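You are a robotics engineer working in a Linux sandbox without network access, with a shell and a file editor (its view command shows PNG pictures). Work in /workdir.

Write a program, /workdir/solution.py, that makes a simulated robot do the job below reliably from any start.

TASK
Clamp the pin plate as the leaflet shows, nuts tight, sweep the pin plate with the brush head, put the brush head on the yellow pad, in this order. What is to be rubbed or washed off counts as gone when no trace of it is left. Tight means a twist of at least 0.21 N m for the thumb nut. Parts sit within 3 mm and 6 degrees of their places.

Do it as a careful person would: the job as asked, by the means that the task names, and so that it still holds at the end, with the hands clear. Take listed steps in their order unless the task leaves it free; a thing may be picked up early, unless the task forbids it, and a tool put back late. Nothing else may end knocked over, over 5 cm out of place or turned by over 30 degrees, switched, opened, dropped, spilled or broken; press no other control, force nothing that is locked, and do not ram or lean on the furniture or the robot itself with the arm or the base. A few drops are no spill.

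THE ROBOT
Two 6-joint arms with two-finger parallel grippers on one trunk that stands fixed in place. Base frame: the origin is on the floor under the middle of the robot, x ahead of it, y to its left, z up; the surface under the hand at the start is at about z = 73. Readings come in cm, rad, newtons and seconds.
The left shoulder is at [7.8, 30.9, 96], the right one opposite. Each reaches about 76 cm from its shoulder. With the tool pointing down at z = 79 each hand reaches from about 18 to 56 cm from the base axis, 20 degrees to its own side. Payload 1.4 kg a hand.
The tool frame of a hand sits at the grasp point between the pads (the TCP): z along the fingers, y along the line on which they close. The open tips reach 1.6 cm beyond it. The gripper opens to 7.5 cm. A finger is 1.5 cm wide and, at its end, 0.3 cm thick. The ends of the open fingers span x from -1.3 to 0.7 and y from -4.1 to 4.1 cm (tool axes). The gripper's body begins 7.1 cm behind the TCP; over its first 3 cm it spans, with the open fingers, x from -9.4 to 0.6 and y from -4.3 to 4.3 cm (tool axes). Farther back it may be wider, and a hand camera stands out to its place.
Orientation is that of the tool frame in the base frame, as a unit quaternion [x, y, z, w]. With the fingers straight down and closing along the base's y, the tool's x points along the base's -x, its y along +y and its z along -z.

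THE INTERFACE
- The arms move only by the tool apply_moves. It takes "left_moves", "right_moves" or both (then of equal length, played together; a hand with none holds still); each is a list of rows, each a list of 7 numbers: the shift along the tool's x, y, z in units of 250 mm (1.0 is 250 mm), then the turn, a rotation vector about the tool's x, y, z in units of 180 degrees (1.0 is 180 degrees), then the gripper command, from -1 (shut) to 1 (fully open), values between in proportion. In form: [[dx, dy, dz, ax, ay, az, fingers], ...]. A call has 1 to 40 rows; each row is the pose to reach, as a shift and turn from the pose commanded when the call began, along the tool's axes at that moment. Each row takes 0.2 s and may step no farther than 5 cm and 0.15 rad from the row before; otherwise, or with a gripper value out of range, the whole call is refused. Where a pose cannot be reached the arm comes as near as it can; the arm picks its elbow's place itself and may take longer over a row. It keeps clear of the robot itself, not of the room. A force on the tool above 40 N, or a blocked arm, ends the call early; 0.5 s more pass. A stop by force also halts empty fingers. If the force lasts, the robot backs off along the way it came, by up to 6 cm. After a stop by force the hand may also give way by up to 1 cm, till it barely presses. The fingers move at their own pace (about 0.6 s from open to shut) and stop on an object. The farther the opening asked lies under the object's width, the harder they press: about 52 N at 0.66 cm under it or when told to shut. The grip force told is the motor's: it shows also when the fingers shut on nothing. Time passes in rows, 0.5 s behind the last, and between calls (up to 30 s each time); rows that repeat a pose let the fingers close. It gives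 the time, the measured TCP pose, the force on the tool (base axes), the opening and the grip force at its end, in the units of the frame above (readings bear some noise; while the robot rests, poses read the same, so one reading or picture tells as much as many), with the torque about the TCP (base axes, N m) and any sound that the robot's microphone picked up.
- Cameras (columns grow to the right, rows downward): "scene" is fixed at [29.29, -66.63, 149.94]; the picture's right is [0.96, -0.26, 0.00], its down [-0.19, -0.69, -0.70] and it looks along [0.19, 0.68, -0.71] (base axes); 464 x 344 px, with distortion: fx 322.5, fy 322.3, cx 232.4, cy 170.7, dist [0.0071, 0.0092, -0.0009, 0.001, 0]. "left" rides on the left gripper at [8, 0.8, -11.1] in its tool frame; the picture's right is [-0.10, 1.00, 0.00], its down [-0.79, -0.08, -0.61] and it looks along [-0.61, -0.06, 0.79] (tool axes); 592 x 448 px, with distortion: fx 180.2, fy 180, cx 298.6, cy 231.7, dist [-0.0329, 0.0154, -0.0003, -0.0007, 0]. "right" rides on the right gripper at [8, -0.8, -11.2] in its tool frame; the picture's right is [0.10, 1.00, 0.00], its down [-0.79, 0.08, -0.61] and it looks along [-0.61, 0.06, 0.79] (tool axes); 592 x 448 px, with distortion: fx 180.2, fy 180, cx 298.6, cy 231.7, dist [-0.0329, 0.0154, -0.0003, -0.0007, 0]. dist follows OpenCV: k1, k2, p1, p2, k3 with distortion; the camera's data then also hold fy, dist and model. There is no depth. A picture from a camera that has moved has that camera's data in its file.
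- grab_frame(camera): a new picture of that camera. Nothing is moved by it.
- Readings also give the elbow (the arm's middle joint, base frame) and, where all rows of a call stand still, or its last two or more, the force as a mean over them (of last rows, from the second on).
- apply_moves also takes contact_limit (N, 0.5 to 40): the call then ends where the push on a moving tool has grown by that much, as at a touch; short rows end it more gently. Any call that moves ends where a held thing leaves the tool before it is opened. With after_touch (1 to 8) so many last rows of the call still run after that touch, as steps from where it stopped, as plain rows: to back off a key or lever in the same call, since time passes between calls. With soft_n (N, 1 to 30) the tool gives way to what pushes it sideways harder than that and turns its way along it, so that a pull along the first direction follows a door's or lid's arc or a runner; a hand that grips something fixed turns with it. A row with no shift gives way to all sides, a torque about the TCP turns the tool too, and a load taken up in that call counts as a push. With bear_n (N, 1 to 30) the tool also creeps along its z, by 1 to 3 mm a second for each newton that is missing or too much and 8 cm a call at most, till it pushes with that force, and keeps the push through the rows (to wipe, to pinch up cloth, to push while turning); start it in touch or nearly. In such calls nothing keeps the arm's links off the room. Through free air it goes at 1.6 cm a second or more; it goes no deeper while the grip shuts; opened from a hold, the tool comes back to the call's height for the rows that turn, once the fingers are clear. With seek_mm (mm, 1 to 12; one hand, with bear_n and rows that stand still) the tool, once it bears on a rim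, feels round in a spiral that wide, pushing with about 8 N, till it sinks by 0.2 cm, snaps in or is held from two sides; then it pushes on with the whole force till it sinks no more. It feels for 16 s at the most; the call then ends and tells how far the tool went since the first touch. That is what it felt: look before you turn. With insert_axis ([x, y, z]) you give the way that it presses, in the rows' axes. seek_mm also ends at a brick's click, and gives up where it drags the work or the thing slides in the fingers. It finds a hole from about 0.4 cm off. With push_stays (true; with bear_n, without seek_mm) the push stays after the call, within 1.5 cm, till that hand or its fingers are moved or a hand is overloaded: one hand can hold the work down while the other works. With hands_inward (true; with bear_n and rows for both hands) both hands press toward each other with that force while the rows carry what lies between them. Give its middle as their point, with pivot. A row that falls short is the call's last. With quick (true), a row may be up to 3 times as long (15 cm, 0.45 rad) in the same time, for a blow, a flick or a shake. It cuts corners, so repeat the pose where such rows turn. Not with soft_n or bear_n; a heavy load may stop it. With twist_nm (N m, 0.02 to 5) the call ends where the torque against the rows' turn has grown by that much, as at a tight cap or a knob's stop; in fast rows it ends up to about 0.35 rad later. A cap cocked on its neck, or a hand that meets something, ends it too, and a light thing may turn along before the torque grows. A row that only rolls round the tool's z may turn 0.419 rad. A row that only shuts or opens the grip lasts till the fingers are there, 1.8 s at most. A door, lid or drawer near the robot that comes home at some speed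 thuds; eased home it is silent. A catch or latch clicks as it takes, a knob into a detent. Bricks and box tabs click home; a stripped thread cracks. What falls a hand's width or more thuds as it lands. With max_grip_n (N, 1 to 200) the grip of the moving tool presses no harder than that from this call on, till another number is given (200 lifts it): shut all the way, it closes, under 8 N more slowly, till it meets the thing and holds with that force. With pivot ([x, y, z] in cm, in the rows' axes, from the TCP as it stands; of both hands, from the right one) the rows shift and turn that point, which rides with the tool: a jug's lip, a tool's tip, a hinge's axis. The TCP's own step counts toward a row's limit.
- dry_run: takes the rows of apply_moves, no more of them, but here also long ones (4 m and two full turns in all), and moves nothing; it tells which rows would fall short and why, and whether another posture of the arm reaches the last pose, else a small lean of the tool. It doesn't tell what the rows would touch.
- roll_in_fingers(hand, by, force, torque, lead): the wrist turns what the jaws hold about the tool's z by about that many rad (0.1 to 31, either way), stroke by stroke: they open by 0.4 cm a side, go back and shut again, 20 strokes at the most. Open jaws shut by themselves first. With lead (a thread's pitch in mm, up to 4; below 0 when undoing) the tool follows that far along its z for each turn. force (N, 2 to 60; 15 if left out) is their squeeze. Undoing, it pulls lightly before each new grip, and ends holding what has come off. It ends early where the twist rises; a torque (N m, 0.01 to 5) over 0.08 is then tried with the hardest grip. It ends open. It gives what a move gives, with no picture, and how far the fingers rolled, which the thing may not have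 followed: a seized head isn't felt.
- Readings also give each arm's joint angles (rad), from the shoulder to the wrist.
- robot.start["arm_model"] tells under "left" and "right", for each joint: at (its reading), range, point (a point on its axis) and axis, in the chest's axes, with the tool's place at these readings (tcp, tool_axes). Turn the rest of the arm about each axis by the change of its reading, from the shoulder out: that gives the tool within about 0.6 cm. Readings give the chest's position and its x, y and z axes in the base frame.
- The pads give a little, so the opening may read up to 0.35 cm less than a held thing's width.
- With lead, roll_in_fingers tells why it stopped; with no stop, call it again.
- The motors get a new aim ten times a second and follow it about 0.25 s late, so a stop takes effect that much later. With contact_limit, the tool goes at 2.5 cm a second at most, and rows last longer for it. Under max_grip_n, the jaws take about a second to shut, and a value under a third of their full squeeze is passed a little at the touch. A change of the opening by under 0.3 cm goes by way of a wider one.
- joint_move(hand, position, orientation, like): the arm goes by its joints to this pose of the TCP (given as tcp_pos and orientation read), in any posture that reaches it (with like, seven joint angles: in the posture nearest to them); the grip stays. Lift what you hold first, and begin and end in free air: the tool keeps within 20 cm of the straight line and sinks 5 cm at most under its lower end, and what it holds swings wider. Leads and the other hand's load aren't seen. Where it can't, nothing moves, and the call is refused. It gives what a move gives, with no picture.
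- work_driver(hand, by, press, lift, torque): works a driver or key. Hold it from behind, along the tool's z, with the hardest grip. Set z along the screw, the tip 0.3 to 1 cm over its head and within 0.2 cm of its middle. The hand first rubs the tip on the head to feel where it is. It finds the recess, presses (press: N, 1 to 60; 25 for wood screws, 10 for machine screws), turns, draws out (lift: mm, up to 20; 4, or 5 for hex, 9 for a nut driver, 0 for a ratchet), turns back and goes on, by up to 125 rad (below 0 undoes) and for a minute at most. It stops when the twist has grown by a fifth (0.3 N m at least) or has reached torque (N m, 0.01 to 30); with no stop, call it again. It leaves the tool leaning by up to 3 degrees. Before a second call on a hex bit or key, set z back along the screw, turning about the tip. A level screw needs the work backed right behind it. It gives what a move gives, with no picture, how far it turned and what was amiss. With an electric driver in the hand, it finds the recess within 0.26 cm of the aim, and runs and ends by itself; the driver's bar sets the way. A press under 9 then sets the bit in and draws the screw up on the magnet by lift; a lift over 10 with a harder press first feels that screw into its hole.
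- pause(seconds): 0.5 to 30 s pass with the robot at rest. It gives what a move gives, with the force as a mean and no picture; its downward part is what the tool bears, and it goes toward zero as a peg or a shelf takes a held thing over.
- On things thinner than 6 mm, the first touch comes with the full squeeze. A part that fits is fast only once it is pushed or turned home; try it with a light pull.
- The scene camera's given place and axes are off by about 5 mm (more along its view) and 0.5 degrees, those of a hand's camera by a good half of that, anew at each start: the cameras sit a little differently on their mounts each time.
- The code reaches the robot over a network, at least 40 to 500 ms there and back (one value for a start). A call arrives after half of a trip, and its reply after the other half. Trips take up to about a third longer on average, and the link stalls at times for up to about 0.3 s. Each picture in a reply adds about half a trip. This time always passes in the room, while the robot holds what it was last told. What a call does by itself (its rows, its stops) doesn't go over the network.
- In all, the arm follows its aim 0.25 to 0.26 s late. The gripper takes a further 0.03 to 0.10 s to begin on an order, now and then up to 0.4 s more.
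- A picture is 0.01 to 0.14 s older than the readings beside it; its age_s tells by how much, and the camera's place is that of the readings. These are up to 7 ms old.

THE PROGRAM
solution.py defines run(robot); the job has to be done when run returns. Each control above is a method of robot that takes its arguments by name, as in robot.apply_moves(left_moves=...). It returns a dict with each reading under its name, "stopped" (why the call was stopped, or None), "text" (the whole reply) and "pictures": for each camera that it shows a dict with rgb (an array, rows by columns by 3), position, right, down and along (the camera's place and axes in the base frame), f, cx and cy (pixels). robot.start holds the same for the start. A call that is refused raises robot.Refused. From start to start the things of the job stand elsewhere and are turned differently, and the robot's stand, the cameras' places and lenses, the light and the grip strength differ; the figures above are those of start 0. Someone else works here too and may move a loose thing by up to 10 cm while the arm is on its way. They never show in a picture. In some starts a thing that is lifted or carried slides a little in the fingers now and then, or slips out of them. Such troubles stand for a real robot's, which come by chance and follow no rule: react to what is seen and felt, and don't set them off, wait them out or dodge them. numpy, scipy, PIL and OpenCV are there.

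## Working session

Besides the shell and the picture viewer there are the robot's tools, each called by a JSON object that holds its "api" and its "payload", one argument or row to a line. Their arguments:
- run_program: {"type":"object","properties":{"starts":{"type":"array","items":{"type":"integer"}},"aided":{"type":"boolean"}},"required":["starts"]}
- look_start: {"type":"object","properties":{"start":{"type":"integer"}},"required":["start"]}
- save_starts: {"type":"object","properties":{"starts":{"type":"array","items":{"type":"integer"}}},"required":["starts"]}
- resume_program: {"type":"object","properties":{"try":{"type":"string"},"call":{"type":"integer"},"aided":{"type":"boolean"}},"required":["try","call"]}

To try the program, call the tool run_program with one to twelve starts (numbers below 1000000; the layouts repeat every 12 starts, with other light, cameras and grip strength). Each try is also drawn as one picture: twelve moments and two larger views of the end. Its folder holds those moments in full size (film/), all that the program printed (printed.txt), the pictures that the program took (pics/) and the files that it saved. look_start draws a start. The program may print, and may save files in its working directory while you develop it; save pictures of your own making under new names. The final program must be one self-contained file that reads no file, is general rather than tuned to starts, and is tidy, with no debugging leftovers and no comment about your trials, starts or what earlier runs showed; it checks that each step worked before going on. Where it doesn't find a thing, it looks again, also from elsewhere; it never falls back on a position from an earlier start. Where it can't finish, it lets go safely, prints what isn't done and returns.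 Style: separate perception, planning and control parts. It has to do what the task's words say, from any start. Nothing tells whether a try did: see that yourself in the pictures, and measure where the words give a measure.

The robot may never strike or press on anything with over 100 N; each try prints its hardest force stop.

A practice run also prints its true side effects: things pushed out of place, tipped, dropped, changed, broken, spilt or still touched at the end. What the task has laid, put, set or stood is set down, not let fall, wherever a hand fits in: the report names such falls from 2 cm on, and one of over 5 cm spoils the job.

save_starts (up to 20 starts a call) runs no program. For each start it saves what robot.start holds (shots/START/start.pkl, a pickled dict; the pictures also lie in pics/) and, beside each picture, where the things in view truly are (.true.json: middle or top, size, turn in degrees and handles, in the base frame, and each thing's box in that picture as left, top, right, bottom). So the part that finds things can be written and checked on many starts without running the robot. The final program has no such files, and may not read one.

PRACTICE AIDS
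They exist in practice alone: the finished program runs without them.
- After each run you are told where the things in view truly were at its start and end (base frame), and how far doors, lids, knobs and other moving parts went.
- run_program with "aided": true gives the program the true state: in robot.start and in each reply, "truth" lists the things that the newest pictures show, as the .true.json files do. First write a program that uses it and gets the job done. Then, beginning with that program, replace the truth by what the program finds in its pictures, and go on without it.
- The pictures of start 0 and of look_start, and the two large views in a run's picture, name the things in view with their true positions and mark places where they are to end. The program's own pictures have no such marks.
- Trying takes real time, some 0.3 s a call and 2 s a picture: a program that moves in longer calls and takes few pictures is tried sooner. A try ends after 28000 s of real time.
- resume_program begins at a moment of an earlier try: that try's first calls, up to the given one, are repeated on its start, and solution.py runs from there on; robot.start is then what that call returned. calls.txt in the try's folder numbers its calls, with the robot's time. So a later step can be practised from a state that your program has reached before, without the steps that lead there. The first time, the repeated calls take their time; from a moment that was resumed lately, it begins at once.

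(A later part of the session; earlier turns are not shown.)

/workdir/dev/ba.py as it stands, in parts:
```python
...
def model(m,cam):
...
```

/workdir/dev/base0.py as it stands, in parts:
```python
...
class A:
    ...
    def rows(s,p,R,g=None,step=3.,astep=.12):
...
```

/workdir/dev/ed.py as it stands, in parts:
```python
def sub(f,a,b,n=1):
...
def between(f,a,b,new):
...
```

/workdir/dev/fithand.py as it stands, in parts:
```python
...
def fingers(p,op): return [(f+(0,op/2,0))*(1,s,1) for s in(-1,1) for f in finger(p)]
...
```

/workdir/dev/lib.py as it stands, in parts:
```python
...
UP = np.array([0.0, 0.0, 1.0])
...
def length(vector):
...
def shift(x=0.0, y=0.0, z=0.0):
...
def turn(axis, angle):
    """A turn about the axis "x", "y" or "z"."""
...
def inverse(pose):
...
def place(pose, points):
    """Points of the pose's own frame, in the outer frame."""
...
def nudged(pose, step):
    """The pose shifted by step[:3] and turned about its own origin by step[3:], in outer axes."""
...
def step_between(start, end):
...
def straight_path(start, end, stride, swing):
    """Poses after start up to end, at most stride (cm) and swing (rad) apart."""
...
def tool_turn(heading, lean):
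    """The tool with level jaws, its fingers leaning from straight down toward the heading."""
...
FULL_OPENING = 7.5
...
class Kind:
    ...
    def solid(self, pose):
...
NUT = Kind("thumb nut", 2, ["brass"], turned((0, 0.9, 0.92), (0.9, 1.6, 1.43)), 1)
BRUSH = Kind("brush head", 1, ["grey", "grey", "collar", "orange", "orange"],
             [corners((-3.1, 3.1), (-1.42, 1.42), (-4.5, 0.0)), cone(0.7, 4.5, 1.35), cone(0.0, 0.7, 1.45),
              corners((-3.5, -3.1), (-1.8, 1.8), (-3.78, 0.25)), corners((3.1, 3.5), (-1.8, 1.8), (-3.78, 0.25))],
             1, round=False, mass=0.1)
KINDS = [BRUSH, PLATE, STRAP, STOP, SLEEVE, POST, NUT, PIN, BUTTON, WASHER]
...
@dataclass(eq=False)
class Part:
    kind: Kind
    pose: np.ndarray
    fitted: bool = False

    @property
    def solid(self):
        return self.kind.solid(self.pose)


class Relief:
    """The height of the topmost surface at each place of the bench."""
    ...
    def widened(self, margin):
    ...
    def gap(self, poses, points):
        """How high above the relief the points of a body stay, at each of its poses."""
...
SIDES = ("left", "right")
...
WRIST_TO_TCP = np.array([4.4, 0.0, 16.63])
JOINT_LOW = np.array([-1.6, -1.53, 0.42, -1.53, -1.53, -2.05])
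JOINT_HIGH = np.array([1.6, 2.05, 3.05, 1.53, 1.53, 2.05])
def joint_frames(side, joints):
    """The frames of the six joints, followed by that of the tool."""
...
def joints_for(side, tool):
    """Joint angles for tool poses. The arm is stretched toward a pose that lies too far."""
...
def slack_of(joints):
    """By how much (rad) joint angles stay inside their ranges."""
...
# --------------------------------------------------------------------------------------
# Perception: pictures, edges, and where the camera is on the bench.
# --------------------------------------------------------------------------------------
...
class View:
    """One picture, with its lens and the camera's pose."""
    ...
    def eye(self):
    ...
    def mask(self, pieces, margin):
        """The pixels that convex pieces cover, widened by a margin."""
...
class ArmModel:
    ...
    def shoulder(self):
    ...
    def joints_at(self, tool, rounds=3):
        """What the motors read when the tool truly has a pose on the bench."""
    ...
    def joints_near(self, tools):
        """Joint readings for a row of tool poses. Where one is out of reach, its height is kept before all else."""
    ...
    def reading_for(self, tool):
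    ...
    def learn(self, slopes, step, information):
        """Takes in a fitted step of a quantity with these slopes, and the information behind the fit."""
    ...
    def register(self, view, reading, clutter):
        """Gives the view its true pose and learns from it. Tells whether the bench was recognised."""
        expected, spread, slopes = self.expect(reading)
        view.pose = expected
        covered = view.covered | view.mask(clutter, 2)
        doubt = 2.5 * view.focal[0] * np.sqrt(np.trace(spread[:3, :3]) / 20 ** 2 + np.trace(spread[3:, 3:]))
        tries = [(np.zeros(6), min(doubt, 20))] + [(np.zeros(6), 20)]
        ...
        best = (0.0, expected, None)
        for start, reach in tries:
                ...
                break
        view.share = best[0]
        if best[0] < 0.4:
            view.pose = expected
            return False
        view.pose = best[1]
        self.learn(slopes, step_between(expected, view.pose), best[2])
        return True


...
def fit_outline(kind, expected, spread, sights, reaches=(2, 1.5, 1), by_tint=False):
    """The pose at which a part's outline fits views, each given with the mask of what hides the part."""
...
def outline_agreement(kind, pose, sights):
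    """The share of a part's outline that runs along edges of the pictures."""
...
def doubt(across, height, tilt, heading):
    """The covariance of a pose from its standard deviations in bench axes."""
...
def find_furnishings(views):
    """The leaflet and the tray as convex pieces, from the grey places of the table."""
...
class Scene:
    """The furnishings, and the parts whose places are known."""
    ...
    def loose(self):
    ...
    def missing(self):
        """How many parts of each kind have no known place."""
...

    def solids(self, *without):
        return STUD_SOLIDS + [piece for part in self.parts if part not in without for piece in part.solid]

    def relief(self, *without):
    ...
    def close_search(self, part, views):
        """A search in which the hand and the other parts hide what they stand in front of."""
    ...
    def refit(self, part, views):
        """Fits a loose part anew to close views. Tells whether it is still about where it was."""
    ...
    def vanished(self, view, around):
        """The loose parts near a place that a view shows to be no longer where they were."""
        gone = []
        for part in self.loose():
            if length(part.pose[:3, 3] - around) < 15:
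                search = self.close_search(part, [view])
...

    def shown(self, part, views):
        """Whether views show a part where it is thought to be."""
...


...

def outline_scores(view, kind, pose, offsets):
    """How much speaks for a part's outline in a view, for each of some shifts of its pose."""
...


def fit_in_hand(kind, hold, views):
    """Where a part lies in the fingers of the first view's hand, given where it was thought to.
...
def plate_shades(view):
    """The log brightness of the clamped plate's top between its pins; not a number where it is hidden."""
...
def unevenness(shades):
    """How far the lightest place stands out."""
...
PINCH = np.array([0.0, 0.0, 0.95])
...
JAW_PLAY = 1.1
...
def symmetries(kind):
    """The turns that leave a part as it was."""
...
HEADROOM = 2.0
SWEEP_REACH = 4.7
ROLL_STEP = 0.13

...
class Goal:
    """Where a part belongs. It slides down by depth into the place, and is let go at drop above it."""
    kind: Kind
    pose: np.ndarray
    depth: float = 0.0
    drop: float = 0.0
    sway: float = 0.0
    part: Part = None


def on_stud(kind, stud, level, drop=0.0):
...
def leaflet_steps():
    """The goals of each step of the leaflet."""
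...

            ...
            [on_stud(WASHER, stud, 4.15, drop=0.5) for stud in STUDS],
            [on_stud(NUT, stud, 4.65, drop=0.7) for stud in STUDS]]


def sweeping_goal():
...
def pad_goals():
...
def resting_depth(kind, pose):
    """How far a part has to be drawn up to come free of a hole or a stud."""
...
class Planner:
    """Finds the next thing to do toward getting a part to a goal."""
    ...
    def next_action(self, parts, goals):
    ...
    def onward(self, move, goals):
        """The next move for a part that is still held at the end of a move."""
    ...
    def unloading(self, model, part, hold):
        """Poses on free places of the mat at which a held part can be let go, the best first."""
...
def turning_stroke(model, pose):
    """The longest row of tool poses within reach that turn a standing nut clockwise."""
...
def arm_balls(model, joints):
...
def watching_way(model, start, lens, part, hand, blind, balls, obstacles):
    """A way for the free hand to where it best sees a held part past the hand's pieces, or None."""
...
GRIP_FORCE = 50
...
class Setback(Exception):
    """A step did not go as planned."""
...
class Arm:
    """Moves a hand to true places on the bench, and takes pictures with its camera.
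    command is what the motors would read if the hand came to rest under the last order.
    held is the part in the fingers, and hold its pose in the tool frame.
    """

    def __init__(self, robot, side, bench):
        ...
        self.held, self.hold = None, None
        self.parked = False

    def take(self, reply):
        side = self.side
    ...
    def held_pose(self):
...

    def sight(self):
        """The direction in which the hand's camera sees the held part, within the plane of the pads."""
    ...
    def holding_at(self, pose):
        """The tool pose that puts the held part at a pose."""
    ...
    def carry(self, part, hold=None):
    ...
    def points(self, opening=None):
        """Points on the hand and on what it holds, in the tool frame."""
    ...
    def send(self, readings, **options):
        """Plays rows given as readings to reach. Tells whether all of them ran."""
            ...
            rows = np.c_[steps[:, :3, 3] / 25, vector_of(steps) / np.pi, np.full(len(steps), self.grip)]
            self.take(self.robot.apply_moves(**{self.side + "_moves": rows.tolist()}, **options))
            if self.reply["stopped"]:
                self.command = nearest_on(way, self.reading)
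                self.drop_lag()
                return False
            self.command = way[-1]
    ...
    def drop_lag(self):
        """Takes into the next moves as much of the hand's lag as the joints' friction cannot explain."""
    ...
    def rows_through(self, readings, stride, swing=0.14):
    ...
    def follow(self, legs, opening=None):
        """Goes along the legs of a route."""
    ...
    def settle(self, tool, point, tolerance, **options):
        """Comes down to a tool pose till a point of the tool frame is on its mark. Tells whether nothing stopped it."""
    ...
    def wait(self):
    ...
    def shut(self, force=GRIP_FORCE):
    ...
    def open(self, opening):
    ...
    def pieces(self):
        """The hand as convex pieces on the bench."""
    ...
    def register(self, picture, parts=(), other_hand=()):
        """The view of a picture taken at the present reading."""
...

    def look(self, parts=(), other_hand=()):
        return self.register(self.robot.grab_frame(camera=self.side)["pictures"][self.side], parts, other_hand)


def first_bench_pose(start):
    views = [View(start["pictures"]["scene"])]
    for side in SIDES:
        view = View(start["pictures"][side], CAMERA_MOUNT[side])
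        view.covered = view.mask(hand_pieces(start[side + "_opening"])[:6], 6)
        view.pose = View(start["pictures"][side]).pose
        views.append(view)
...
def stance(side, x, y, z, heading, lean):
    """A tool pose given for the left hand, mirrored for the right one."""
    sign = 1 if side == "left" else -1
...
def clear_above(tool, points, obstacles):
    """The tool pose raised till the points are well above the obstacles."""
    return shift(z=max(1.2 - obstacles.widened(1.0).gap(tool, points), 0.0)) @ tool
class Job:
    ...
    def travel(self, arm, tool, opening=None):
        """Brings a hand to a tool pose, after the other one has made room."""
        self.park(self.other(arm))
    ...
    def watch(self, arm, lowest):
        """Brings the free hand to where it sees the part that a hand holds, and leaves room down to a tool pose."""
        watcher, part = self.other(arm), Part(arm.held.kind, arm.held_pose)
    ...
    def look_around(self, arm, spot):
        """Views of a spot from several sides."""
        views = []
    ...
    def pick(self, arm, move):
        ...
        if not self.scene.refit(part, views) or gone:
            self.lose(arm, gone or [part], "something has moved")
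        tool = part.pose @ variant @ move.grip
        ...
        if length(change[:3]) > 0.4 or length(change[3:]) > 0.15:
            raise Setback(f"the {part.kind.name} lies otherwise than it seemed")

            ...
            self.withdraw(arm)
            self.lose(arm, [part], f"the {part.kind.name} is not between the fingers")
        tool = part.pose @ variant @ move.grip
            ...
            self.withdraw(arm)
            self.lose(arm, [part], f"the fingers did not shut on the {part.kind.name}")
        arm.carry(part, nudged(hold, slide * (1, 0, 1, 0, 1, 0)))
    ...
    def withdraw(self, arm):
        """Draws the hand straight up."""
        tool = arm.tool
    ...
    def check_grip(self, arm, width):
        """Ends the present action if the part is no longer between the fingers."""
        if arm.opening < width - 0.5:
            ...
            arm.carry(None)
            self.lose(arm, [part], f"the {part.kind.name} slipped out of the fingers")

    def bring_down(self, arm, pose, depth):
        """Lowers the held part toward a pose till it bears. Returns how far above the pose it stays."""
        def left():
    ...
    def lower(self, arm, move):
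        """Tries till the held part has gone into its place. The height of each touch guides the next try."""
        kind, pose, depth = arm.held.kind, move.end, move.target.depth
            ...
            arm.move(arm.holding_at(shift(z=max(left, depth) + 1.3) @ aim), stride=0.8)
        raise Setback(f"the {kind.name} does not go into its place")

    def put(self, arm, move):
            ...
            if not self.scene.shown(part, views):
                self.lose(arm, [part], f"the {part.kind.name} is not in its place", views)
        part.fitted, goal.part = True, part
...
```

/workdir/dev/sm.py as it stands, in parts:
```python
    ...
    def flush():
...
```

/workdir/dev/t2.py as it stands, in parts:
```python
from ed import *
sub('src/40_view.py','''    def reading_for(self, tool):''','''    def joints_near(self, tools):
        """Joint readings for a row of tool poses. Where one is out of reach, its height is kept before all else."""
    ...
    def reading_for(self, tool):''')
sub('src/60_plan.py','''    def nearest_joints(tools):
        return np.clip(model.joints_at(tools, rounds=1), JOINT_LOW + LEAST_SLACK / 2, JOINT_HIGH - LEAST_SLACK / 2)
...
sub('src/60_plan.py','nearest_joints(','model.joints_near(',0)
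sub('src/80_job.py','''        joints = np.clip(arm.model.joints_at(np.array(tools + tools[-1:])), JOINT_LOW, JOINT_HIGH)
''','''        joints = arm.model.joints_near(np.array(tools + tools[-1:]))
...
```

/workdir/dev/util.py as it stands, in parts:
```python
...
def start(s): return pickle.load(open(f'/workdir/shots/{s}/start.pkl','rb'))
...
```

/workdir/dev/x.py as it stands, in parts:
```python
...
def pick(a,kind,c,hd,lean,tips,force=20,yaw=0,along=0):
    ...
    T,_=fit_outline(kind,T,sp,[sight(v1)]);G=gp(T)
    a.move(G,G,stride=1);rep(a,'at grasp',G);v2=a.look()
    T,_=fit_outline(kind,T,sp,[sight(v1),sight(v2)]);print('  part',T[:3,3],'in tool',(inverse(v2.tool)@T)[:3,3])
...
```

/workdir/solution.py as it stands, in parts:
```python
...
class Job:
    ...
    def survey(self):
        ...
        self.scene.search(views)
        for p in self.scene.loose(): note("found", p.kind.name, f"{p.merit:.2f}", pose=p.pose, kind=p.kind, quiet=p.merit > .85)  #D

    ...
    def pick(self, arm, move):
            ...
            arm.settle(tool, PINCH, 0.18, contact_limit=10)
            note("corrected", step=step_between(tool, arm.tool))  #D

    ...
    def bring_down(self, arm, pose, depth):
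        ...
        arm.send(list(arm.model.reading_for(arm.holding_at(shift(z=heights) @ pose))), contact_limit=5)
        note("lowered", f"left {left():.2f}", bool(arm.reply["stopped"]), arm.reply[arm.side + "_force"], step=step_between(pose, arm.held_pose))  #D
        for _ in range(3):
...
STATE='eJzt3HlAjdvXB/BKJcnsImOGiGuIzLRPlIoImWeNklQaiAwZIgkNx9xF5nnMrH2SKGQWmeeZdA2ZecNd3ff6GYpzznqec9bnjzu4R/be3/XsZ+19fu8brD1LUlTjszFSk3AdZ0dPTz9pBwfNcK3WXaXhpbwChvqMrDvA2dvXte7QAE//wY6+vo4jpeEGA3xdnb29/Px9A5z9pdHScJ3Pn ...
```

View /workdir/pics/a.png

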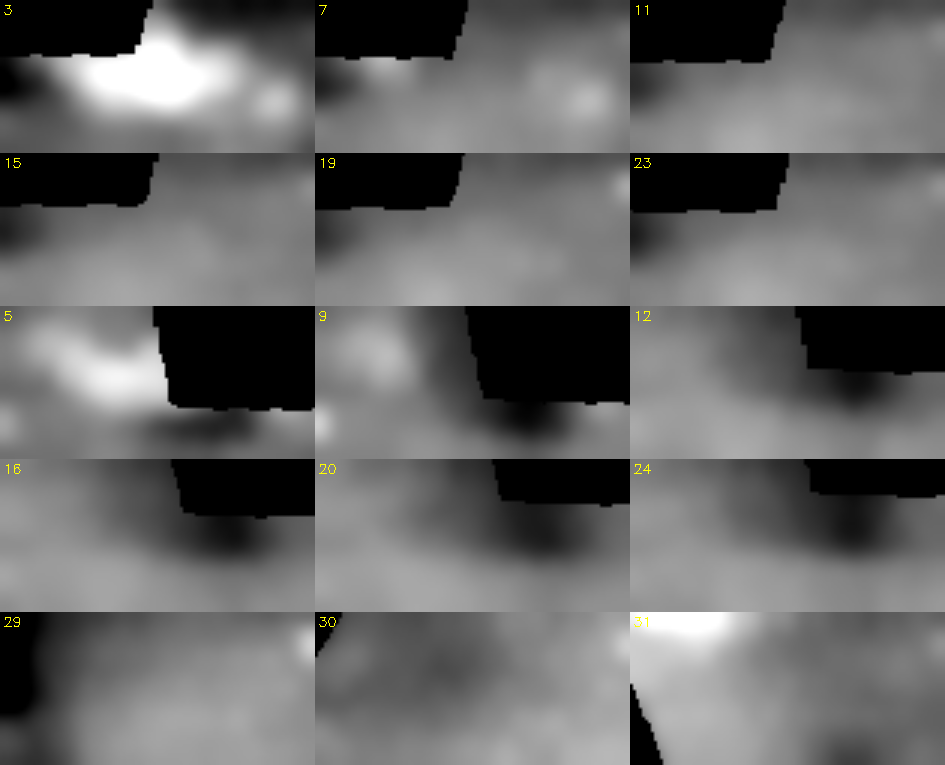

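```bash
cd /workdir/dev; cat ed.py; cat > t.py <<'E'
from ed import *
# registration gate
sub('40_view.py','''        view.share = best[0]
        if best[0] < 0.4:
            view.pose = expected
            return False
        view.pose = best[1]
        self.learn(slopes, step_between(expected, view.pose), best[2])
        return True
''','''        share, pose, information = best
        view.share = share  #D
        view.pose, step = expected, step_between(expected, pose)
        if share < 0.3:
            return False
        if step @ np.linalg.solve(np.eye(6) + information @ spread, information @ step) > 11 ** 2:
            note("   surprise", round(share, 2), step=step)  #D
            self.spread[self.NEAR, self.NEAR] += np.diag(2 * self.NEAR_SPREAD ** 2)
            return False
        view.pose = pose
        self.learn(slopes, step, information)
        return True
''')
sub('30_kinematics.py','-1.53, 0.42, -1.53','-1.53, 0.5, -1.53')
between('70_arm.py','    def look(self, parts=()','def first_bench_pose','''    def look(self, parts=(), other_hand=()):
        """A view from the hand's camera. One in which the bench is not recognised is taken again."""
        for _ in range(3):
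            view = self.register(self.robot.grab_frame(camera=self.side)["pictures"][self.side], parts, other_hand)
            if view.placed:
                break
        return view


''')
sub('70_arm.py','''            self.take(self.robot.apply_moves(**{self.side + "_moves": rows.tolist()}, **options))
''','''            try:
                self.take(self.robot.apply_moves(**{self.side + "_moves": rows.tolist()}, **options))
            except self.robot.Refused as refusal:
                raise Setback(f"a move was refused: {refusal}") from refusal
''')
sub('70_arm.py','''    def sight(self):''','''    @property
    def empty(self):
        """Whether the shut fingers have nothing between them."""
        return self.opening < 0.15

    def sight(self):''')
sub('60_plan.py','SWEEP_REACH = 4.7\nROLL_STEP = 0.13','SWEEP_REACH = 5.0\nROLL_STEP = 0.13\nNUT_LEVEL, THREAD_LENGTH, THREAD_PITCH = 4.65, 0.78, 0.125')
sub('60_plan.py','on_stud(NUT, stud, 4.65, drop=0.7)','on_stud(NUT, stud, NUT_LEVEL + THREAD_LENGTH)')
sub('60_plan.py','''    sway: float = 0.0
    part: Part = None
''','''    sway: float = 0.0
    part: Part = None
    felt: bool = False
''')
sub('60_plan.py','''    """Where a part belongs. It slides down by depth into the place, and is let go at drop above it."""''','''    """Where a part belongs. It slides down by depth into the place, and is let go at drop above it.

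    part is the one seen to be there, and felt tells that one was felt to go in.
    """''')
between('50_scene.py','    def shown(self','def outline_scores','''    def shown(self, part, views, faintly=False):
        """Whether views show a part where it is thought to be."""
        kind, pose, search = part.kind, part.pose, self.close_search(part, views)
        sights = search.sights(kind, pose)
        fitted = fit_outline(kind, pose, doubt(0.2, 0.01, 0.01, 0.1), sights, (3, 2, 1.5, 1))
        rating, agreement = search.rating(kind, fitted), outline_agreement(kind, fitted, sights)
        note("sits", kind.name, f"rating {rating:.2f} agreement {agreement:.2f}", step=step_between(pose, fitted), pose=pose, kind=kind)  #D
        clear = rating + agreement > 0.1 if faintly else rating > 0 and agreement > 0.3
        return clear and length(fitted[:3, 3] - pose[:3, 3]) < 0.3


def height_on_stud(goal, view):
    """How far above its seat a view shows a round part on its stud."""
    heights = np.arange(-0.2, goal.depth, 0.05)
    return max(heights[outline_scores(view, goal.kind, goal.pose, heights[:, None] * UP).argmax()], 0.0)


''')
sub('50_scene.py','''    def solids(self, *without):''','''    def complete(self, kind):
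        return sum(part.fitted and part.kind is kind for part in self.parts) == kind.count

    def solids(self, *without):''')
sub('50_scene.py','''            if length(part.pose[:3, 3] - around) < 15:''','''            if length(part.pose[:3, 3] - around) < 15 and not part.confirmed:''')
sub('27_parts.py','''class Part:
    kind: Kind
    pose: np.ndarray
    fitted: bool = False
''','''class Part:
    """One part. It is confirmed once it has been doubted and then found again at the same place."""
    kind: Kind
    pose: np.ndarray
    fitted: bool = False
    confirmed: bool = False
''')
E
python t.py
cat > src/80_job.py <<'E'
# --------------------------------------------------------------------------------------
# Control: looking, picking and placing with two hands.
# --------------------------------------------------------------------------------------

# Places of the left hand for looking over the bench, as x, y, z, heading and lean in degrees.
SURVEY = [(-12, 30, 19, 0, 5), (-10, 43, 18, 25, 5), (-2, 28, 18, 70, 10), (-3, 38, 18, 10, 30),
          (-2, 18, 18, -20, 35), (2, 12, 18, -80, 20), (-14, 14, 20, -70, 5)]
PARKING = (-17, 44, 22, 20, 0)
# How far a held part may lie from where it is seen: along the camera's line of sight, and along the jaws.
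UNSEEN_SLIDES = [(0, 0), (0, 0), (0, 0.16), (0, -0.16), *[(sign * along, 0) for along in (0.28, 0.56, 0.8) for sign in (-1, 1)]]


def stance(side, x, y, z, heading, lean):
    """A tool pose given for the left hand, mirrored for the right one."""
    sign = 1 if side == "left" else -1
    return shift(x, sign * y, z) @ tool_turn(np.radians(sign * heading), np.radians(lean))


def clear_above(tool, points, obstacles):
    """The tool pose raised till the points are well above the obstacles."""
    return shift(z=max(1.2 - obstacles.widened(1.0).gap(tool, points), 0.0)) @ tool


class Hands:
    """Both arms, and what they know of the bench."""

    def __init__(self, robot):
        bench = first_bench_pose(robot.start)
        self.arms = [Arm(robot, side, bench) for side in SIDES]
        self.scene = Scene()
        self.planner = Planner(self.scene, [arm.model for arm in self.arms])
        self.first_views = [arm.register(robot.start["pictures"][arm.side]) for arm in self.arms]
        self.lenses = dict(zip(self.arms, self.first_views))
        self.surveys, self.searched = 0, False

    def other(self, arm):
        return self.arms[1 - self.arms.index(arm)]

    def look(self, arm):
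        for holder in self.arms:
            if holder.held:
                holder.held.pose = holder.held_pose
        return arm.look(self.scene.parts, [] if self.other(arm).parked else self.other(arm).pieces())

    def travel(self, arm, tool, opening=None):
        """Brings a hand to a tool pose, after the other one has made room."""
        self.park(self.other(arm))
        arm.travel(tool, self.scene.relief(arm.held), opening)

    def park(self, arm):
        if not arm.parked:
            arm.travel(stance(arm.side, *PARKING), self.scene.relief(arm.held))
            arm.parked = True

    def withdraw(self, arm):
        """Draws the hand straight up."""
        tool = arm.tool
        tools = straight_path(tool, clear_above(tool, arm.points(), self.scene.relief(arm.held)), 1.0, 1.0)
        joints = arm.model.joints_near(np.array(tools + tools[-1:]))
        arm.send(arm.rows_through(joint_frames(arm.side, joints)[6], 1.5))
        arm.drop_lag()

    def watch(self, arm, lowest):
        """Brings the free hand to where it sees the part that a hand holds, and leaves room down to a tool pose."""
        watcher, part = self.other(arm), Part(arm.held.kind, arm.held_pose)
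        balls = arm_balls(arm.model, arm.model.joints_at(np.array([arm.tool, lowest])))
        legs = watching_way(watcher.model, watcher.tool, self.lenses[watcher], part, arm.pieces(), arm.sight(), balls, self.scene.relief())
        if legs:
            watcher.follow(legs, FULL_OPENING)

    def look_with_both(self, arm):
        views = [self.look(arm)]
        if not self.other(arm).parked:
            views += [view for view in [self.look(self.other(arm))] if view.placed]
        return views

    def survey(self):
        """Looks over the whole bench for the parts that are missing, from other places each time."""
        views, self.first_views = self.first_views, []
        offset = self.surveys % 3 * np.array([-2.0, 3.0, 0.0, 12.0, 0.0]) * (-1) ** (self.surveys * np.array([0, 1, 0, 1, 0]))
        for arm in self.arms[::-1]:
            for place_of_hand in SURVEY:
                self.travel(arm, stance(arm.side, *(place_of_hand + offset)), FULL_OPENING)
                views.append(self.look(arm))
        views = [view for view in views if view.placed]
        self.scene.furnishings = self.scene.furnishings or find_furnishings(views)
        self.scene.search(views)
        self.surveys, self.searched = self.surveys + 1, True
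        for p in self.scene.loose(): note("found", p.kind.name, f"{p.merit:.2f}", pose=p.pose, kind=p.kind, quiet=p.merit > .85)  #D
        note("!surveyed", {k.name: n for k, n in self.scene.missing().items()})  #D

    def look_around(self, arm, spot):
        """Views of a spot from several sides."""
        views = []
        outward = spot - arm.model.shoulder()
        for swing in np.radians((-50, 0, 50)):
            heading = np.arctan2(outward[1], outward[0]) + swing
            tools = np.array([shift(*spot[:2], 13) @ turn("z", heading) @ shift(-back) @ tool_turn(0, lean)
                              for back in (6, 10, 14, 18, 22) for lean in (0.1, 0.35, 0.6)])
            tools = tools[slack_of(arm.model.joints_at(tools)) > 0.1]
            if len(tools):
                self.travel(arm, clear_above(tools[0], arm.points(FULL_OPENING), self.scene.relief().widened(1.5)), FULL_OPENING)
                views.append(self.look(arm))
        return [view for view in views if view.placed]

    def seek(self, arm, parts, views=None):
        """Forgets where parts were, and looks for them nearby."""
        spot = parts[0].pose[:3, 3]
        views = views or self.look_around(arm, spot)
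        self.scene.parts = [part for part in self.scene.parts if part not in parts]
        self.scene.search(views, spot)
        self.searched = False
        for part, found in itertools.product(parts, self.scene.loose()):
            if found.kind is part.kind and length(found.pose[:3, 3] - part.pose[:3, 3]) < 0.4:
                found.confirmed = True
        note("!sought", [p.kind.name for p in parts], spot.round(1), {k.name: n for k, n in self.scene.missing().items()})  #D
        for p in self.scene.loose():  #D
            if p.kind in [q.kind for q in parts]: note("found", p.kind.name, f"{p.merit:.2f}", p.confirmed, pose=p.pose, kind=p.kind)  #D

    def pick(self, arm, move):
        part, opening = move.part, move.width + JAW_PLAY
        variant = inverse(part.pose) @ move.start
        planned = move.start @ move.grip
        self.travel(arm, clear_above(planned, arm.points(opening), self.scene.relief()), opening)
        views = [self.look(arm)]
        gone = self.scene.vanished(views[0], part.pose[:3, 3])
        if not (self.scene.refit(part, views) or part.confirmed or part in gone):
            gone.insert(0, part)
        if gone:
            self.seek(arm, gone)
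            raise Setback("something has moved")
        tool = part.pose @ variant @ move.grip
        change = step_between(planned, tool)
        if length(change[:3]) > 0.4 or length(change[3:]) > 0.15:
            raise Setback(f"the {part.kind.name} lies otherwise than it seemed")

        arm.settle(shift(z=-0.7) @ clear_above(tool, arm.points(opening), self.scene.relief()), PINCH, 0.2)
        arm.settle(tool, PINCH, 0.18, contact_limit=10)
        views.append(self.look(arm))
        if not (self.scene.refit(part, views) or part.confirmed):
            self.withdraw(arm)
            self.seek(arm, [part])
            raise Setback(f"the {part.kind.name} is not between the fingers")
        tool = part.pose @ variant @ move.grip
        note("at grasp", step=step_between(tool, arm.tool))  #D
        if length(place(tool, PINCH) - place(arm.tool, PINCH)) > 0.22:
            arm.settle(tool, PINCH, 0.18, contact_limit=10)
            note("corrected", step=step_between(tool, arm.tool))  #D

        hold = inverse(move.grip)
        slide = step_between(hold, inverse(arm.tool) @ part.pose @ variant)
        arm.shut()
        note("shut", arm.opening, move.width)  #D
        if abs(arm.opening + 0.1 - move.width) > 0.45 or length(slide[:3]) > 0.6:
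            arm.open(opening)
            self.withdraw(arm)
            self.seek(arm, [part])
            raise Setback(f"the fingers did not shut on the {part.kind.name}")
        arm.carry(part, nudged(hold, slide * (1, 0, 1, 0, 1, 0)))
        part.confirmed = False
        arm.move(shift(z=resting_depth(part.kind, part.pose) + 1.5) @ arm.tool, stride=0.8)

    def check_grip(self, arm):
        """Ends the present action if the part is no longer between the fingers."""
        if arm.empty:
            part = arm.held
            part.pose = arm.held_pose
            arm.carry(None)
            self.withdraw(arm)
            self.seek(arm, [part])
            raise Setback(f"the {part.kind.name} slipped out of the fingers")

    def carry_over(self, arm, pose):
        """Carries the held part to just above a pose."""
        self.check_grip(arm)
        self.travel(arm, clear_above(arm.holding_at(pose), arm.points(), self.scene.relief(arm.held)))
        self.check_grip(arm)

    def bring_down(self, arm, pose, depth):
        """Lowers the held part toward a pose till it bears. Returns how far above the pose it stays."""
        def left():
            return arm.held_pose[2, 3] - pose[2, 3]

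        rim = depth + np.arange(0.25, -0.35, -0.08) if depth else []
        heights = np.r_[rim, np.arange(depth - 0.6, 0.3, -0.4), np.arange(0.2, -0.6, -0.1)]
        arm.send(arm.rows_through(arm.model.reading_for(arm.holding_at(shift(z=heights) @ pose)), 1.0), contact_limit=5)
        note("lowered", f"left {left():.2f}", bool(arm.reply["stopped"]), arm.reply[arm.side + "_force"], step=step_between(pose, arm.held_pose))  #D
        for _ in range(3):
            before = left()
            if not 0.25 < before < depth - 0.4:
                break
            heights = np.arange(before, -0.5, -0.15)
            rocking = turn("z", np.arange(len(heights)) * 1.2) @ turn("x", 0.02) @ turn("z", np.arange(len(heights)) * -1.2)
            middle = shift(*pose[:3, 3])
            poses = shift(z=heights) @ middle @ rocking @ inverse(middle) @ pose
            arm.send(arm.rows_through(arm.model.reading_for(arm.holding_at(poses)), 1.0), contact_limit=14)
            note("rocked", f"left {left():.2f}", bool(arm.reply["stopped"]), arm.reply[arm.side + "_force"], step=step_between(pose, arm.held_pose))  #D
            if left() > before - 0.1:
                break
        return left()

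    def lower(self, arm, pose, depth):
        """Tries till the held part has gone into its place. The height of each touch guides the next try."""
        kind = arm.held.kind
        enough = np.clip(depth - 0.7, 0.4, 1.5 if kind.round else 0.4) if depth else 0.7
        slides, rise = list(np.array(UNSEEN_SLIDES) @ (arm.sight(), arm.tool[:3, 1])), 0.0
        for _ in range(8):
            self.check_grip(arm)
            arm.hold = fit_in_hand(kind, arm.hold, self.look_with_both(arm))
            slide = slides.pop(np.argmin([abs(slide[2] - rise) / 0.12 + length(slide) / 0.3 for slide in slides]))
            aim = shift(*-slide) @ pose
            tip = place(arm.hold @ inverse(pose), pose[:3, 3] - kind.half[2] * UP)
            arm.settle(arm.holding_at(shift(z=depth + 0.35) @ aim), tip, 0.09 if depth else 0.25)
            left = self.bring_down(arm, aim, depth)
            self.check_grip(arm)
            if left < enough:
                return
            rise = depth - left + slide[2] - 0.05 if abs(depth - left) < 0.6 else 0.0
            arm.move(arm.holding_at(shift(z=max(left, depth) + 1.3) @ aim), stride=0.8)
        raise Setback(f"the {kind.name} does not go into its place")

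    def let_go(self, arm, pose):
        """Opens the fingers from a part that now rests at a pose, and draws them away."""
        arm.open(arm.opening + 0.1 + JAW_PLAY)
        arm.held.pose = pose
        arm.carry(None)
        self.withdraw(arm)

    def put(self, arm, move):
        part, site, goal = move.part, move.target, move.goal
        self.carry_over(arm, shift(z=site.depth + 0.3) @ move.end)
        self.watch(arm, move.end @ move.grip)
        self.lower(arm, move.end, site.depth)
        self.let_go(arm, goal.pose if goal else site.pose)
        views = self.look_with_both(arm)
        if not goal:
            if not self.scene.refit(part, views):
                self.seek(arm, [part])
            return
        goal.felt = True
        if not self.scene.shown(part, views):
            views = self.look_around(arm, part.pose[:3, 3])
            if not self.scene.shown(part, views):
                self.seek(arm, [part], views)
                raise Setback(f"the {part.kind.name} is not in its place")
        part.fitted, goal.part = True, part

    def set_down(self, arm):
        """Empties a hand onto a free place of the mat, or else onto what is below it."""
        arm.wait()
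        self.check_grip(arm)
        self.withdraw(arm)
        part = arm.held
        part.pose = arm.held_pose
        for pose in self.planner.unloading(arm.model, part, arm.hold)[:1]:
            self.carry_over(arm, pose)
        drop = self.scene.relief(part).gap(arm.held_pose, part.kind.rim) + 0.8
        arm.move(shift(z=-drop) @ arm.tool, stride=0.3, contact_limit=5)
        note("!set down", part.kind.name, pose=arm.held_pose, kind=part.kind)  #D
        self.let_go(arm, arm.held_pose)
        self.seek(arm, [part])

    def shove(self, arm, shove):
        part, before = shove.part, shove.part.pose
        self.travel(arm, clear_above(shove.tools[0], arm.points(0.0), self.scene.relief()), 0.0)
        if self.scene.refit(part, [self.look(arm)]) or part.confirmed:
            tools = shift(*(part.pose - before)[:2, 3]) @ shove.tools
            arm.settle(shift(z=1.5) @ tools[0], PINCH, 0.12)
            arm.move(*tools, stride=0.4, contact_limit=10)
            note("!shoved", arm.reply["stopped"], step=step_between(tools[-1], arm.tool))  #D
            part.pose = shove.end
            self.withdraw(arm)
        self.seek(arm, [part])


# --------------------------------------------------------------------------------------
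# Control: turning the nuts, and sweeping.
# --------------------------------------------------------------------------------------

NUT_OPENING = 4.8
TIGHT_TWIST = 0.29
SWEEP_PRESS = 0.6


def draw_tight(arm, start, idle):
    """Turns a gripped nut on in small steps. Tells whether it has taken the full twist beyond the idle one."""
    twists = []
    for angle in np.arange(0.05, 1.8, 0.05):
        arm.move(start @ turn("z", angle))
        twists.append(arm.twist - idle)
        twist = np.median(twists[-3:])
        if len(twists) > 2 and twist > TIGHT_TWIST:
            note("!tight", np.round(twists, 2), f"idle {idle:.2f}")  #D
            return True
        if angle > 0.5 and twist < 0.08:
            break
    note("!not tight", np.round(twists, 2), f"idle {idle:.2f}")  #D
    return False


def tighten(hands, nut):
    """Runs a nut down its thread stroke by stroke, and draws it tight."""
    seat = on_stud(NUT, nut.pose[:2, 3], NUT_LEVEL)
    arm, stroke = max(((arm, turning_stroke(arm.model, seat.pose)) for arm in hands.arms), key=lambda way: len(way[1]))
    stroke = shift(z=-THREAD_PITCH * ROLL_STEP * np.arange(len(stroke)) / (2 * np.pi)) @ stroke
    hands.travel(arm, shift(z=3) @ stroke[0], NUT_OPENING)
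    seated = np.allclose(nut.pose, seat.pose)
    note("== TIGHTEN", arm.side, len(stroke))  #D
    for _ in range(4 + int(1.5 * THREAD_LENGTH / np.ptp(stroke[:, 2, 3]))):
        height = height_on_stud(seat, hands.look(arm))
        note("!h%.2f" % height, pose=shift(z=height) @ seat.pose, kind=NUT)  #D
        tools = shift(z=0.0 if seated else height) @ stroke
        arm.settle(tools[0], PINCH, 0.25)
        arm.shut(GRIP_FORCE if seated else 18)
        gripped, tight = abs(arm.opening - NUT.width) < 0.5, False
        if gripped and seated:
            seated = tight = draw_tight(arm, tools[0], np.median(arm.idle_twists))
        elif gripped:
            free = arm.move(*tools, twist_nm=0.12)
            note("turned", free, arm.twist, arm.opening)  #D
            arm.idle_twists += [arm.twist] * (free and height > 0.15)
            seated = not free or height == 0
        arm.open(NUT_OPENING)
        if tight or not gripped:
            break
        done = np.argmin([length(step_between(tool, arm.tool)[3:]) for tool in tools[:int(6 / ROLL_STEP)]])
        arm.move(*(shift(z=np.linspace(0, 1, done + 1)) @ tools[done::-1]))
        arm.drop_lag()
    hands.withdraw(arm)
    if not tight or height > 0.35:
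        raise Setback("a thumb nut does not come tight")
    nut.pose = seat.pose


def sweep(hands, arm, pose):
    """Brushes the plate from end to end, round by round, till the dust is gone and its look no longer changes."""
    def over(y, z):
        return arm.holding_at(shift(y=y, z=z) @ pose)

    def inspect():
        hands.carry_over(arm, shift(y=10 if arm.side == "left" else -10, z=6) @ pose)
        view = hands.look(arm)
        view.covered |= view.mask(arm.held.solid, 6)
        return plate_shades(view)

    lags = {-1: np.zeros(3), 1: np.zeros(3)}
    shades = [inspect()]
    for _ in range(7):
        hands.carry_over(arm, pose)
        arm.hold = fit_in_hand(BRUSH, arm.hold, [hands.look(arm)])
        arm.settle(over(0, 0.8), PINCH, 0.25)
        arm.move(over(0, -SWEEP_PRESS), stride=0.2)
        for end in (-1, 1, -1, 1, -1, 1, -1):
            aim = shift(y=end * SWEEP_REACH, z=-SWEEP_PRESS) @ pose
            if not arm.move(arm.holding_at(shift(*-lags[end]) @ aim)):
                raise Setback("the brush head was stopped")
            note("   pass", arm.held_pose[:3, 3], arm.reply[arm.side + "_force"])  #D
            lags[end] = np.clip(lags[end] + 0.7 * (arm.held_pose - aim)[:3, 3] * (1, 1, 0), -1.5, 1.5)
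        hands.look(arm); note("   brush", pose=arm.held_pose, kind=BRUSH)  #D
        arm.move(over(0, 3))
        arm.drop_lag()
        shades.append(inspect())
        note("!dust %.2f change %.2f" % (unevenness(shades[-1]), unevenness(shades[-2] - shades[-1])))  #D
        if len(shades) > 3 and unevenness(shades[-2] - shades[-1]) < 0.08 and unevenness(shades[-1]) < 0.3:
            return
    raise Setback("the dust does not come off the pin plate")


# --------------------------------------------------------------------------------------
# Control: the job, step by step.
# --------------------------------------------------------------------------------------

class Job:
    def __init__(self, robot):
        self.hands = Hands(robot)
        self.scene, self.planner = self.hands.scene, self.hands.planner
        self.leaflet, self.pad = leaflet_steps(), pad_goals()

    def steps(self):
        """What is to be done, in order, each with a try at it that tells whether it is done."""
        fitting = [(f"fit each {goals[0].kind.name}", functools.partial(self.fit, goals)) for goals in self.leaflet]
        return fitting + [("tighten the thumb nuts", self.tighten_nuts), ("sweep the pin plate", self.sweep_plate),
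                          ("put the brush head on the pad", functools.partial(self.fit, self.pad)),
                          ("take the hands away", self.stand_clear)]

    def persist(self, attempt, tries=20):
        """Repeats a try, each time with empty hands, till it tells that it is done. Tells whether it did."""
        for _ in range(tries):
            try:
                for arm in self.hands.arms:
                    if arm.held:
                        self.hands.set_down(arm)
                checkpoint(self)  #D
                if attempt():
                    return True
            except Setback as setback:
                print(f"Setback: {setback}.")
                note("SETBACK", setback)  #D
        return False

    def take_stock(self, goals):
        """Looks for the parts that are missing, and counts those as fitted that turn out to be in their places."""
        kind, scene = goals[0].kind, self.scene
        if scene.missing() and not (self.hands.searched and any(part.kind is kind for part in scene.loose())):
            self.hands.survey()
        for goal in goals:
            if goal.felt and not goal.part and kind in scene.missing():
                part, arm = Part(kind, goal.pose), self.hands.arms[int(goal.pose[1, 3] < 0)]
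                part.merit = 0  #D
                scene.parts += [part] * scene.shown(part, self.hands.look_around(arm, goal.pose[:3, 3]), faintly=True)
            for part in scene.loose():
                if part.kind is kind and not goal.part and not goal.sway and goal.takes(part.pose):
                    note("!claimed", kind.name, pose=part.pose, kind=kind)  #D
                    part.fitted, goal.part = True, part

    def fetch(self, goals):
        """Does the next thing toward some goals. Returns the move if a hand now holds a part for one of them."""
        kind = goals[0].kind
        action = self.planner.next_action([part for part in self.scene.loose() if part.kind is kind], goals)
        describe(action)  #D
        if action is None:
            self.scene.parts = [part for part in self.scene.parts if part.fitted or part.kind is not kind]
            raise Setback(f"no {kind.name} was found that a hand can take")
        arm = self.hands.arms[action.arm]
        if isinstance(action, Shove):
            return self.hands.shove(arm, action)
        self.hands.pick(arm, action)
        return action if action.goal else self.hands.put(arm, action)

    def fit(self, goals):
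        """Works toward having every part of a kind at one of the goals. Tells whether all are."""
        if not self.scene.complete(goals[0].kind):
            self.take_stock(goals)
        if not self.scene.complete(goals[0].kind):
            move = self.fetch([goal for goal in goals if not goal.part])
            if move:
                self.hands.put(self.hands.arms[move.arm], move)
        return self.scene.complete(goals[0].kind)

    def tighten_nuts(self):
        first_nut, second_nut = (goal.part for goal in self.leaflet[-1])
        for nut in (first_nut, second_nut, first_nut):
            tighten(self.hands, nut)
        return True

    def sweep_plate(self):
        """Sweeps the plate, and takes the brush head on toward the pad while it is in the hand."""
        if not self.swept:
            self.take_stock([sweeping_goal()])
            move = self.fetch([sweeping_goal()])
            if move:
                arm = self.hands.arms[move.arm]
                sweep(self.hands, arm, move.end)
                self.swept = True
                move = self.planner.onward(move, self.pad)
                describe(move)  #D
                if move:
                    self.hands.put(arm, move)
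        return self.swept

    def stand_clear(self):
        for arm in self.hands.arms:
            self.hands.park(arm)
        return True


def run(robot):
    job = Job(robot)
    steps = job.steps()
    while steps and job.persist(steps[0][1]):
        steps.pop(0)
    if steps:
        job.persist(job.stand_clear, tries=4)
        print("Not done: " + "; ".join(name for name, _ in steps[:-1] or steps) + ".")
    else:
        print("Done: the plate is clamped and swept, and the brush head is on the pad.")
E
cat > t.py <<'E'
from ed import *
sub('80_job.py','''        self.leaflet, self.pad = leaflet_steps(), pad_goals()
''','''        self.leaflet, self.pad, self.swept = leaflet_steps(), pad_goals(), False
''')
sub('70_arm.py','''        self.parked = False

    def take(''','''        self.parked, self.idle_twists = False, [0.05]

    def take(''')
sub('70_arm.py','''    held is the part in the fingers, and hold its pose in the tool frame.
''','''    held is the part in the fingers, and hold its pose in the tool frame. idle_twists are
    the twists that the wrist has shown while it turned a free nut.
''')
sub('60_plan.py','''    felt: bool = False
''','''    felt: bool = False

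    def takes(self, pose):
        """Whether a part at a pose is in this place."""
        steps = [step_between(self.pose, pose @ symmetry) for symmetry in symmetries(self.kind)]
        return any(length(step[:3]) < 0.25 and length(step[3:5]) < 0.06 and (self.kind.round or abs(step[5]) < 0.06) for step in steps)
''')
E
python t.py
cat > dbg.py <<'E'


import pickle, time, traceback, base64, zlib, copy
np.set_printoptions(precision=2,suppress=True,linewidth=200)
LOG=[];CTX={'calls':0,'truth':None,'time':0,'t0':time.time(),'states':[]}
D=np.radians;NOTES=open('notes.txt','w')
KN={k.name:k for k in KINDS}
def TP(x,y,z,heading=0,lean=0): return shift(x,y,z)@tool_turn(D(heading),D(lean))
class Counting:
    def __init__(s,robot): s.r=robot;s.start=robot.start;s.Refused=robot.Refused;CTX['truth']=robot.start.get('truth')
    def __getattr__(s,n):
        f=getattr(s.r,n)
        def g(**kw):
            CTX['calls']+=1;r=f(**kw)
            if r.get('truth') and n=='grab_frame':
                names={t['name'] for t in r['truth']};CTX['truth']=r['truth']+([t for t in CTX['truth'] or [] if t['name'] not in names and CTX.get('last')==CTX['calls']-1]);CTX['last']=CTX['calls']
            CTX['time']=r.get('time',CTX['time'])
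            if r.get('stopped') and 'contact_limit' not in kw and 'twist_nm' not in kw: note('      stopped:',r['stopped'],r.get('left_opening'),r.get('right_opening'))
            for l in r['text'].split('\n'):
                if 'sound' in l or 'heard' in l: note('      sound:',l[:100])
            return r
        return g
def true_place(kind,near):
    c=[(place(inverse(CTX['BT']),t['centre']),t['tilt']) for t in CTX['truth'] or [] if t['name']==kind.name]
    return min(c,key=lambda e:length(e[0]-near),default=None)
def note(*a,step=None,miss=None,pose=None,kind=None,quiet=False):
    s=' '.join(map(str,a))
    if miss is not None: s+=f' {miss.round(1)}'
    if step is not None: s+=f' mm {(step[:3]*10).round(1)} deg {np.degrees(step[3:]).round(1)}'
    if pose is not None:
        if LOG: LOG[-1].setdefault('pieces',[]).append((s,kind.solid(pose)))
        t=true_place(kind,pose[:3,3]);s+=f' at {pose[:3,3].round(1)} tilt {np.degrees(np.arccos(pose[2,2].clip(-1,1))):.0f}'
        if t is not None and length(t[0]-pose[:3,3])<4:
            s+=f' | err mm {((pose[:3,3]-t[0])*10).round(1)} true tilt {t[1]}';quiet=quiet and length(t[0]-pose[:3,3])<.2
    if not quiet: NOTES.write(f"{CTX['calls']:4d} p{len(LOG)-1:<3d} {s}\n");NOTES.flush()
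def keep(arm,view,pic,other=()):
    pic=dict(pic);pic['rgb']=cv2.imencode('.png',np.asarray(pic['rgb']))[1]
    LOG.append(dict(pose=view.pose,tool=view.tool,side=arm.side,opening=arm.opening,pic=pic,share=view.share,reading=arm.reading,truth=CTX['truth'],hold=arm.hold,held=arm.held and arm.held.kind.name,calls=CTX['calls'],other=other,back=[(p.kind.name,p.pose) for p in view.backdrop]))
    if not view.placed: note('   low share',round(view.share,2),joints_for(arm.side,arm.reading))
def desc(T): return f'lean{np.degrees(np.arccos(-T[2,2])):3.0f} hd{np.degrees(np.arctan2(-T[0,1],T[1,1])):5.0f} pit{np.degrees(np.arcsin(-T[2,0])):4.0f} jaw{np.degrees(np.arcsin(T[2,1])):4.0f}'
def describe(m):
    h=f"== t={CTX['time']:.0f} real={time.time()-CTX['t0']:.0f}"
    if m is None:
        note(h,'NO PLAN');CTX['noplan']=CTX.get('noplan',0)+1
        if CTX['noplan']>2: raise KeyboardInterrupt
    elif isinstance(m,Shove): note(h,'SHOVE',SIDES[m.arm],m.part.kind.name,m.part.pose[:3,3],m.end[:3,3],desc(m.tools[0]))
    else: note(h,f'{m.part.kind.name} {SIDES[m.arm]} {m.cost:.1f}',m.part.pose[:3,3].round(1),desc(m.start@m.grip),'->',m.end[:3,3].round(1),desc(m.end@m.grip),'' if m.goal else 'STOP')
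def checkpoint(job):
    H=job.hands;CTX['job']=job
    st=dict(calls=CTX['calls'],pics=len(LOG),BT=CTX['BT'],furn=job.scene.furnishings,parts=[(p.kind.name,p.pose,p.fitted) for p in job.scene.parts],lenses=[(v.size,v.focal,v.centre,v.lens,v.covered) for v in H.lenses.values()],
      arms=[dict(model=copy.deepcopy(a.model.__dict__),command=a.command,grip=a.grip,parked=a.parked) for a in H.arms],swept=job.swept,kind='')
    CTX['states'].append(st)
    if time.time()-CTX['t0']>CTX.get('limit',5400): raise KeyboardInterrupt
def dump(): pickle.dump(dict(log=LOG,states=CTX['states']),open('log.pkl','wb'))
PlainJob=Job;plain_run=run
def Job(robot):
    robot=Counting(robot)
    if 'STATE' not in globals():
        B=first_bench_pose(robot.start);CTX['BT']=shift(47.3,2.0+5*round((B[1,3]-2)/5),73)
        return PlainJob(robot)
    st=pickle.loads(zlib.decompress(base64.b64decode(STATE)));CTX['BT']=st['BT'];CTX['calls']=st['calls']
    r=robot.r.pause(seconds=.5);CTX['calls']+=1;robot.start=r
    H=Hands.__new__(Hands);H.arms=[Arm(robot,h,st['BT']) for h in SIDES];H.scene=Scene();H.first_views=[];H.surveys=1;H.searched=True
    H.scene.furnishings=st['furn'];H.scene.parts=[Part(KN[n],T,f) for n,T,f in st['parts']]
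    for p in H.scene.parts: p.merit=1
    for a,s in zip(H.arms,st['arms']):
        a.model.__dict__.update(s['model']);a.command=s['command'];a.grip=s['grip'];a.parked=s['parked']
    H.planner=Planner(H.scene,[a.model for a in H.arms]);H.lenses={}
    for a,l in zip(H.arms,st['lenses']):
        v=H.lenses[a]=View.__new__(View);v.size,v.focal,v.centre,v.lens,v.covered=l;v.image=np.zeros(v.covered.shape+(3,),'f4')
    plain=globals()['Hands'];globals()['Hands']=lambda robot:H;job=PlainJob(robot);globals()['Hands']=plain;job.swept=st.get('swept',False)
    for g in sum(job.leaflet,[]): g.part=next((p for p in job.scene.parts if p.fitted and p.kind is g.kind and length((p.pose-g.pose)[:2,3])<.5),None)
    if 'prepare' in globals(): prepare(job)
    return job
def run(robot):
    try: plain_run(robot);note('== END t=%.0f real=%.0f'%(CTX['time'],time.time()-CTX['t0']))
    except (Exception,KeyboardInterrupt): print(traceback.format_exc()[-300:]);note('!CRASH',traceback.format_exc())
    finally: dump()
E
echo "" > e0.py; ./mk.sh e0.py; python -c "import lib"; awk 'length>140' lib.py | wc -l
```

```text
def sub(f,a,b,n=1):
    f='/workdir/dev/'+f;s=open(f).read()
    assert s.count(a)>=1,(f,a)
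    assert n==0 or s.count(a)==1,('several',f,a)
    open(f,'w').write(s.replace(a,b))
def between(f,a,b,new):
    f='/workdir/dev/'+f;s=open(f).read();i=s.index(a);j=s.index(b,i) if b else len(s)
    open(f,'w').write(s[:i]+new+s[j:])
0Traceback (most recent call last):
  File "/workdir/dev/t.py", line 3, in <module>
    sub('40_view.py','''        view.share = best[0]
    ~~~^^^^^^^^^^^^^^^^^^^^^^^^^^^^^^^^^^^^^^^^^^^^^
            if best[0] < 0.4:
            ^^^^^^^^^^^^^^^^^
    ...<16 lines>...
            return True
            ^^^^^^^^^^^
    ''')
    ^^^^
  File "/workdir/dev/ed.py", line 2, in sub
    f='/workdir/dev/'+f;s=open(f).read()
                          ~~~~^^^
FileNotFoundError: [Errno 2] No such file or directory: '/workdir/dev/40_view.py'
Traceback (most recent call last):
  File "/workdir/dev/t.py", line 2, in <module>
    sub('80_job.py','''        self.leaflet, self.pad = leaflet_steps(), pad_goals()
    ~~~^^^^^^^^^^^^^^^^^^^^^^^^^^^^^^^^^^^^^^^^^^^^^^^^^^^^^^^^^^^^^^^^^^^^^^^^^^^^^
  File "/workdir/dev/ed.py", line 2, in sub
    f='/workdir/dev/'+f;s=open(f).read()
                          ~~~~^^^
FileNotFoundError: [Errno 2] No such file or directory: '/workdir/dev/80_job.py'
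```

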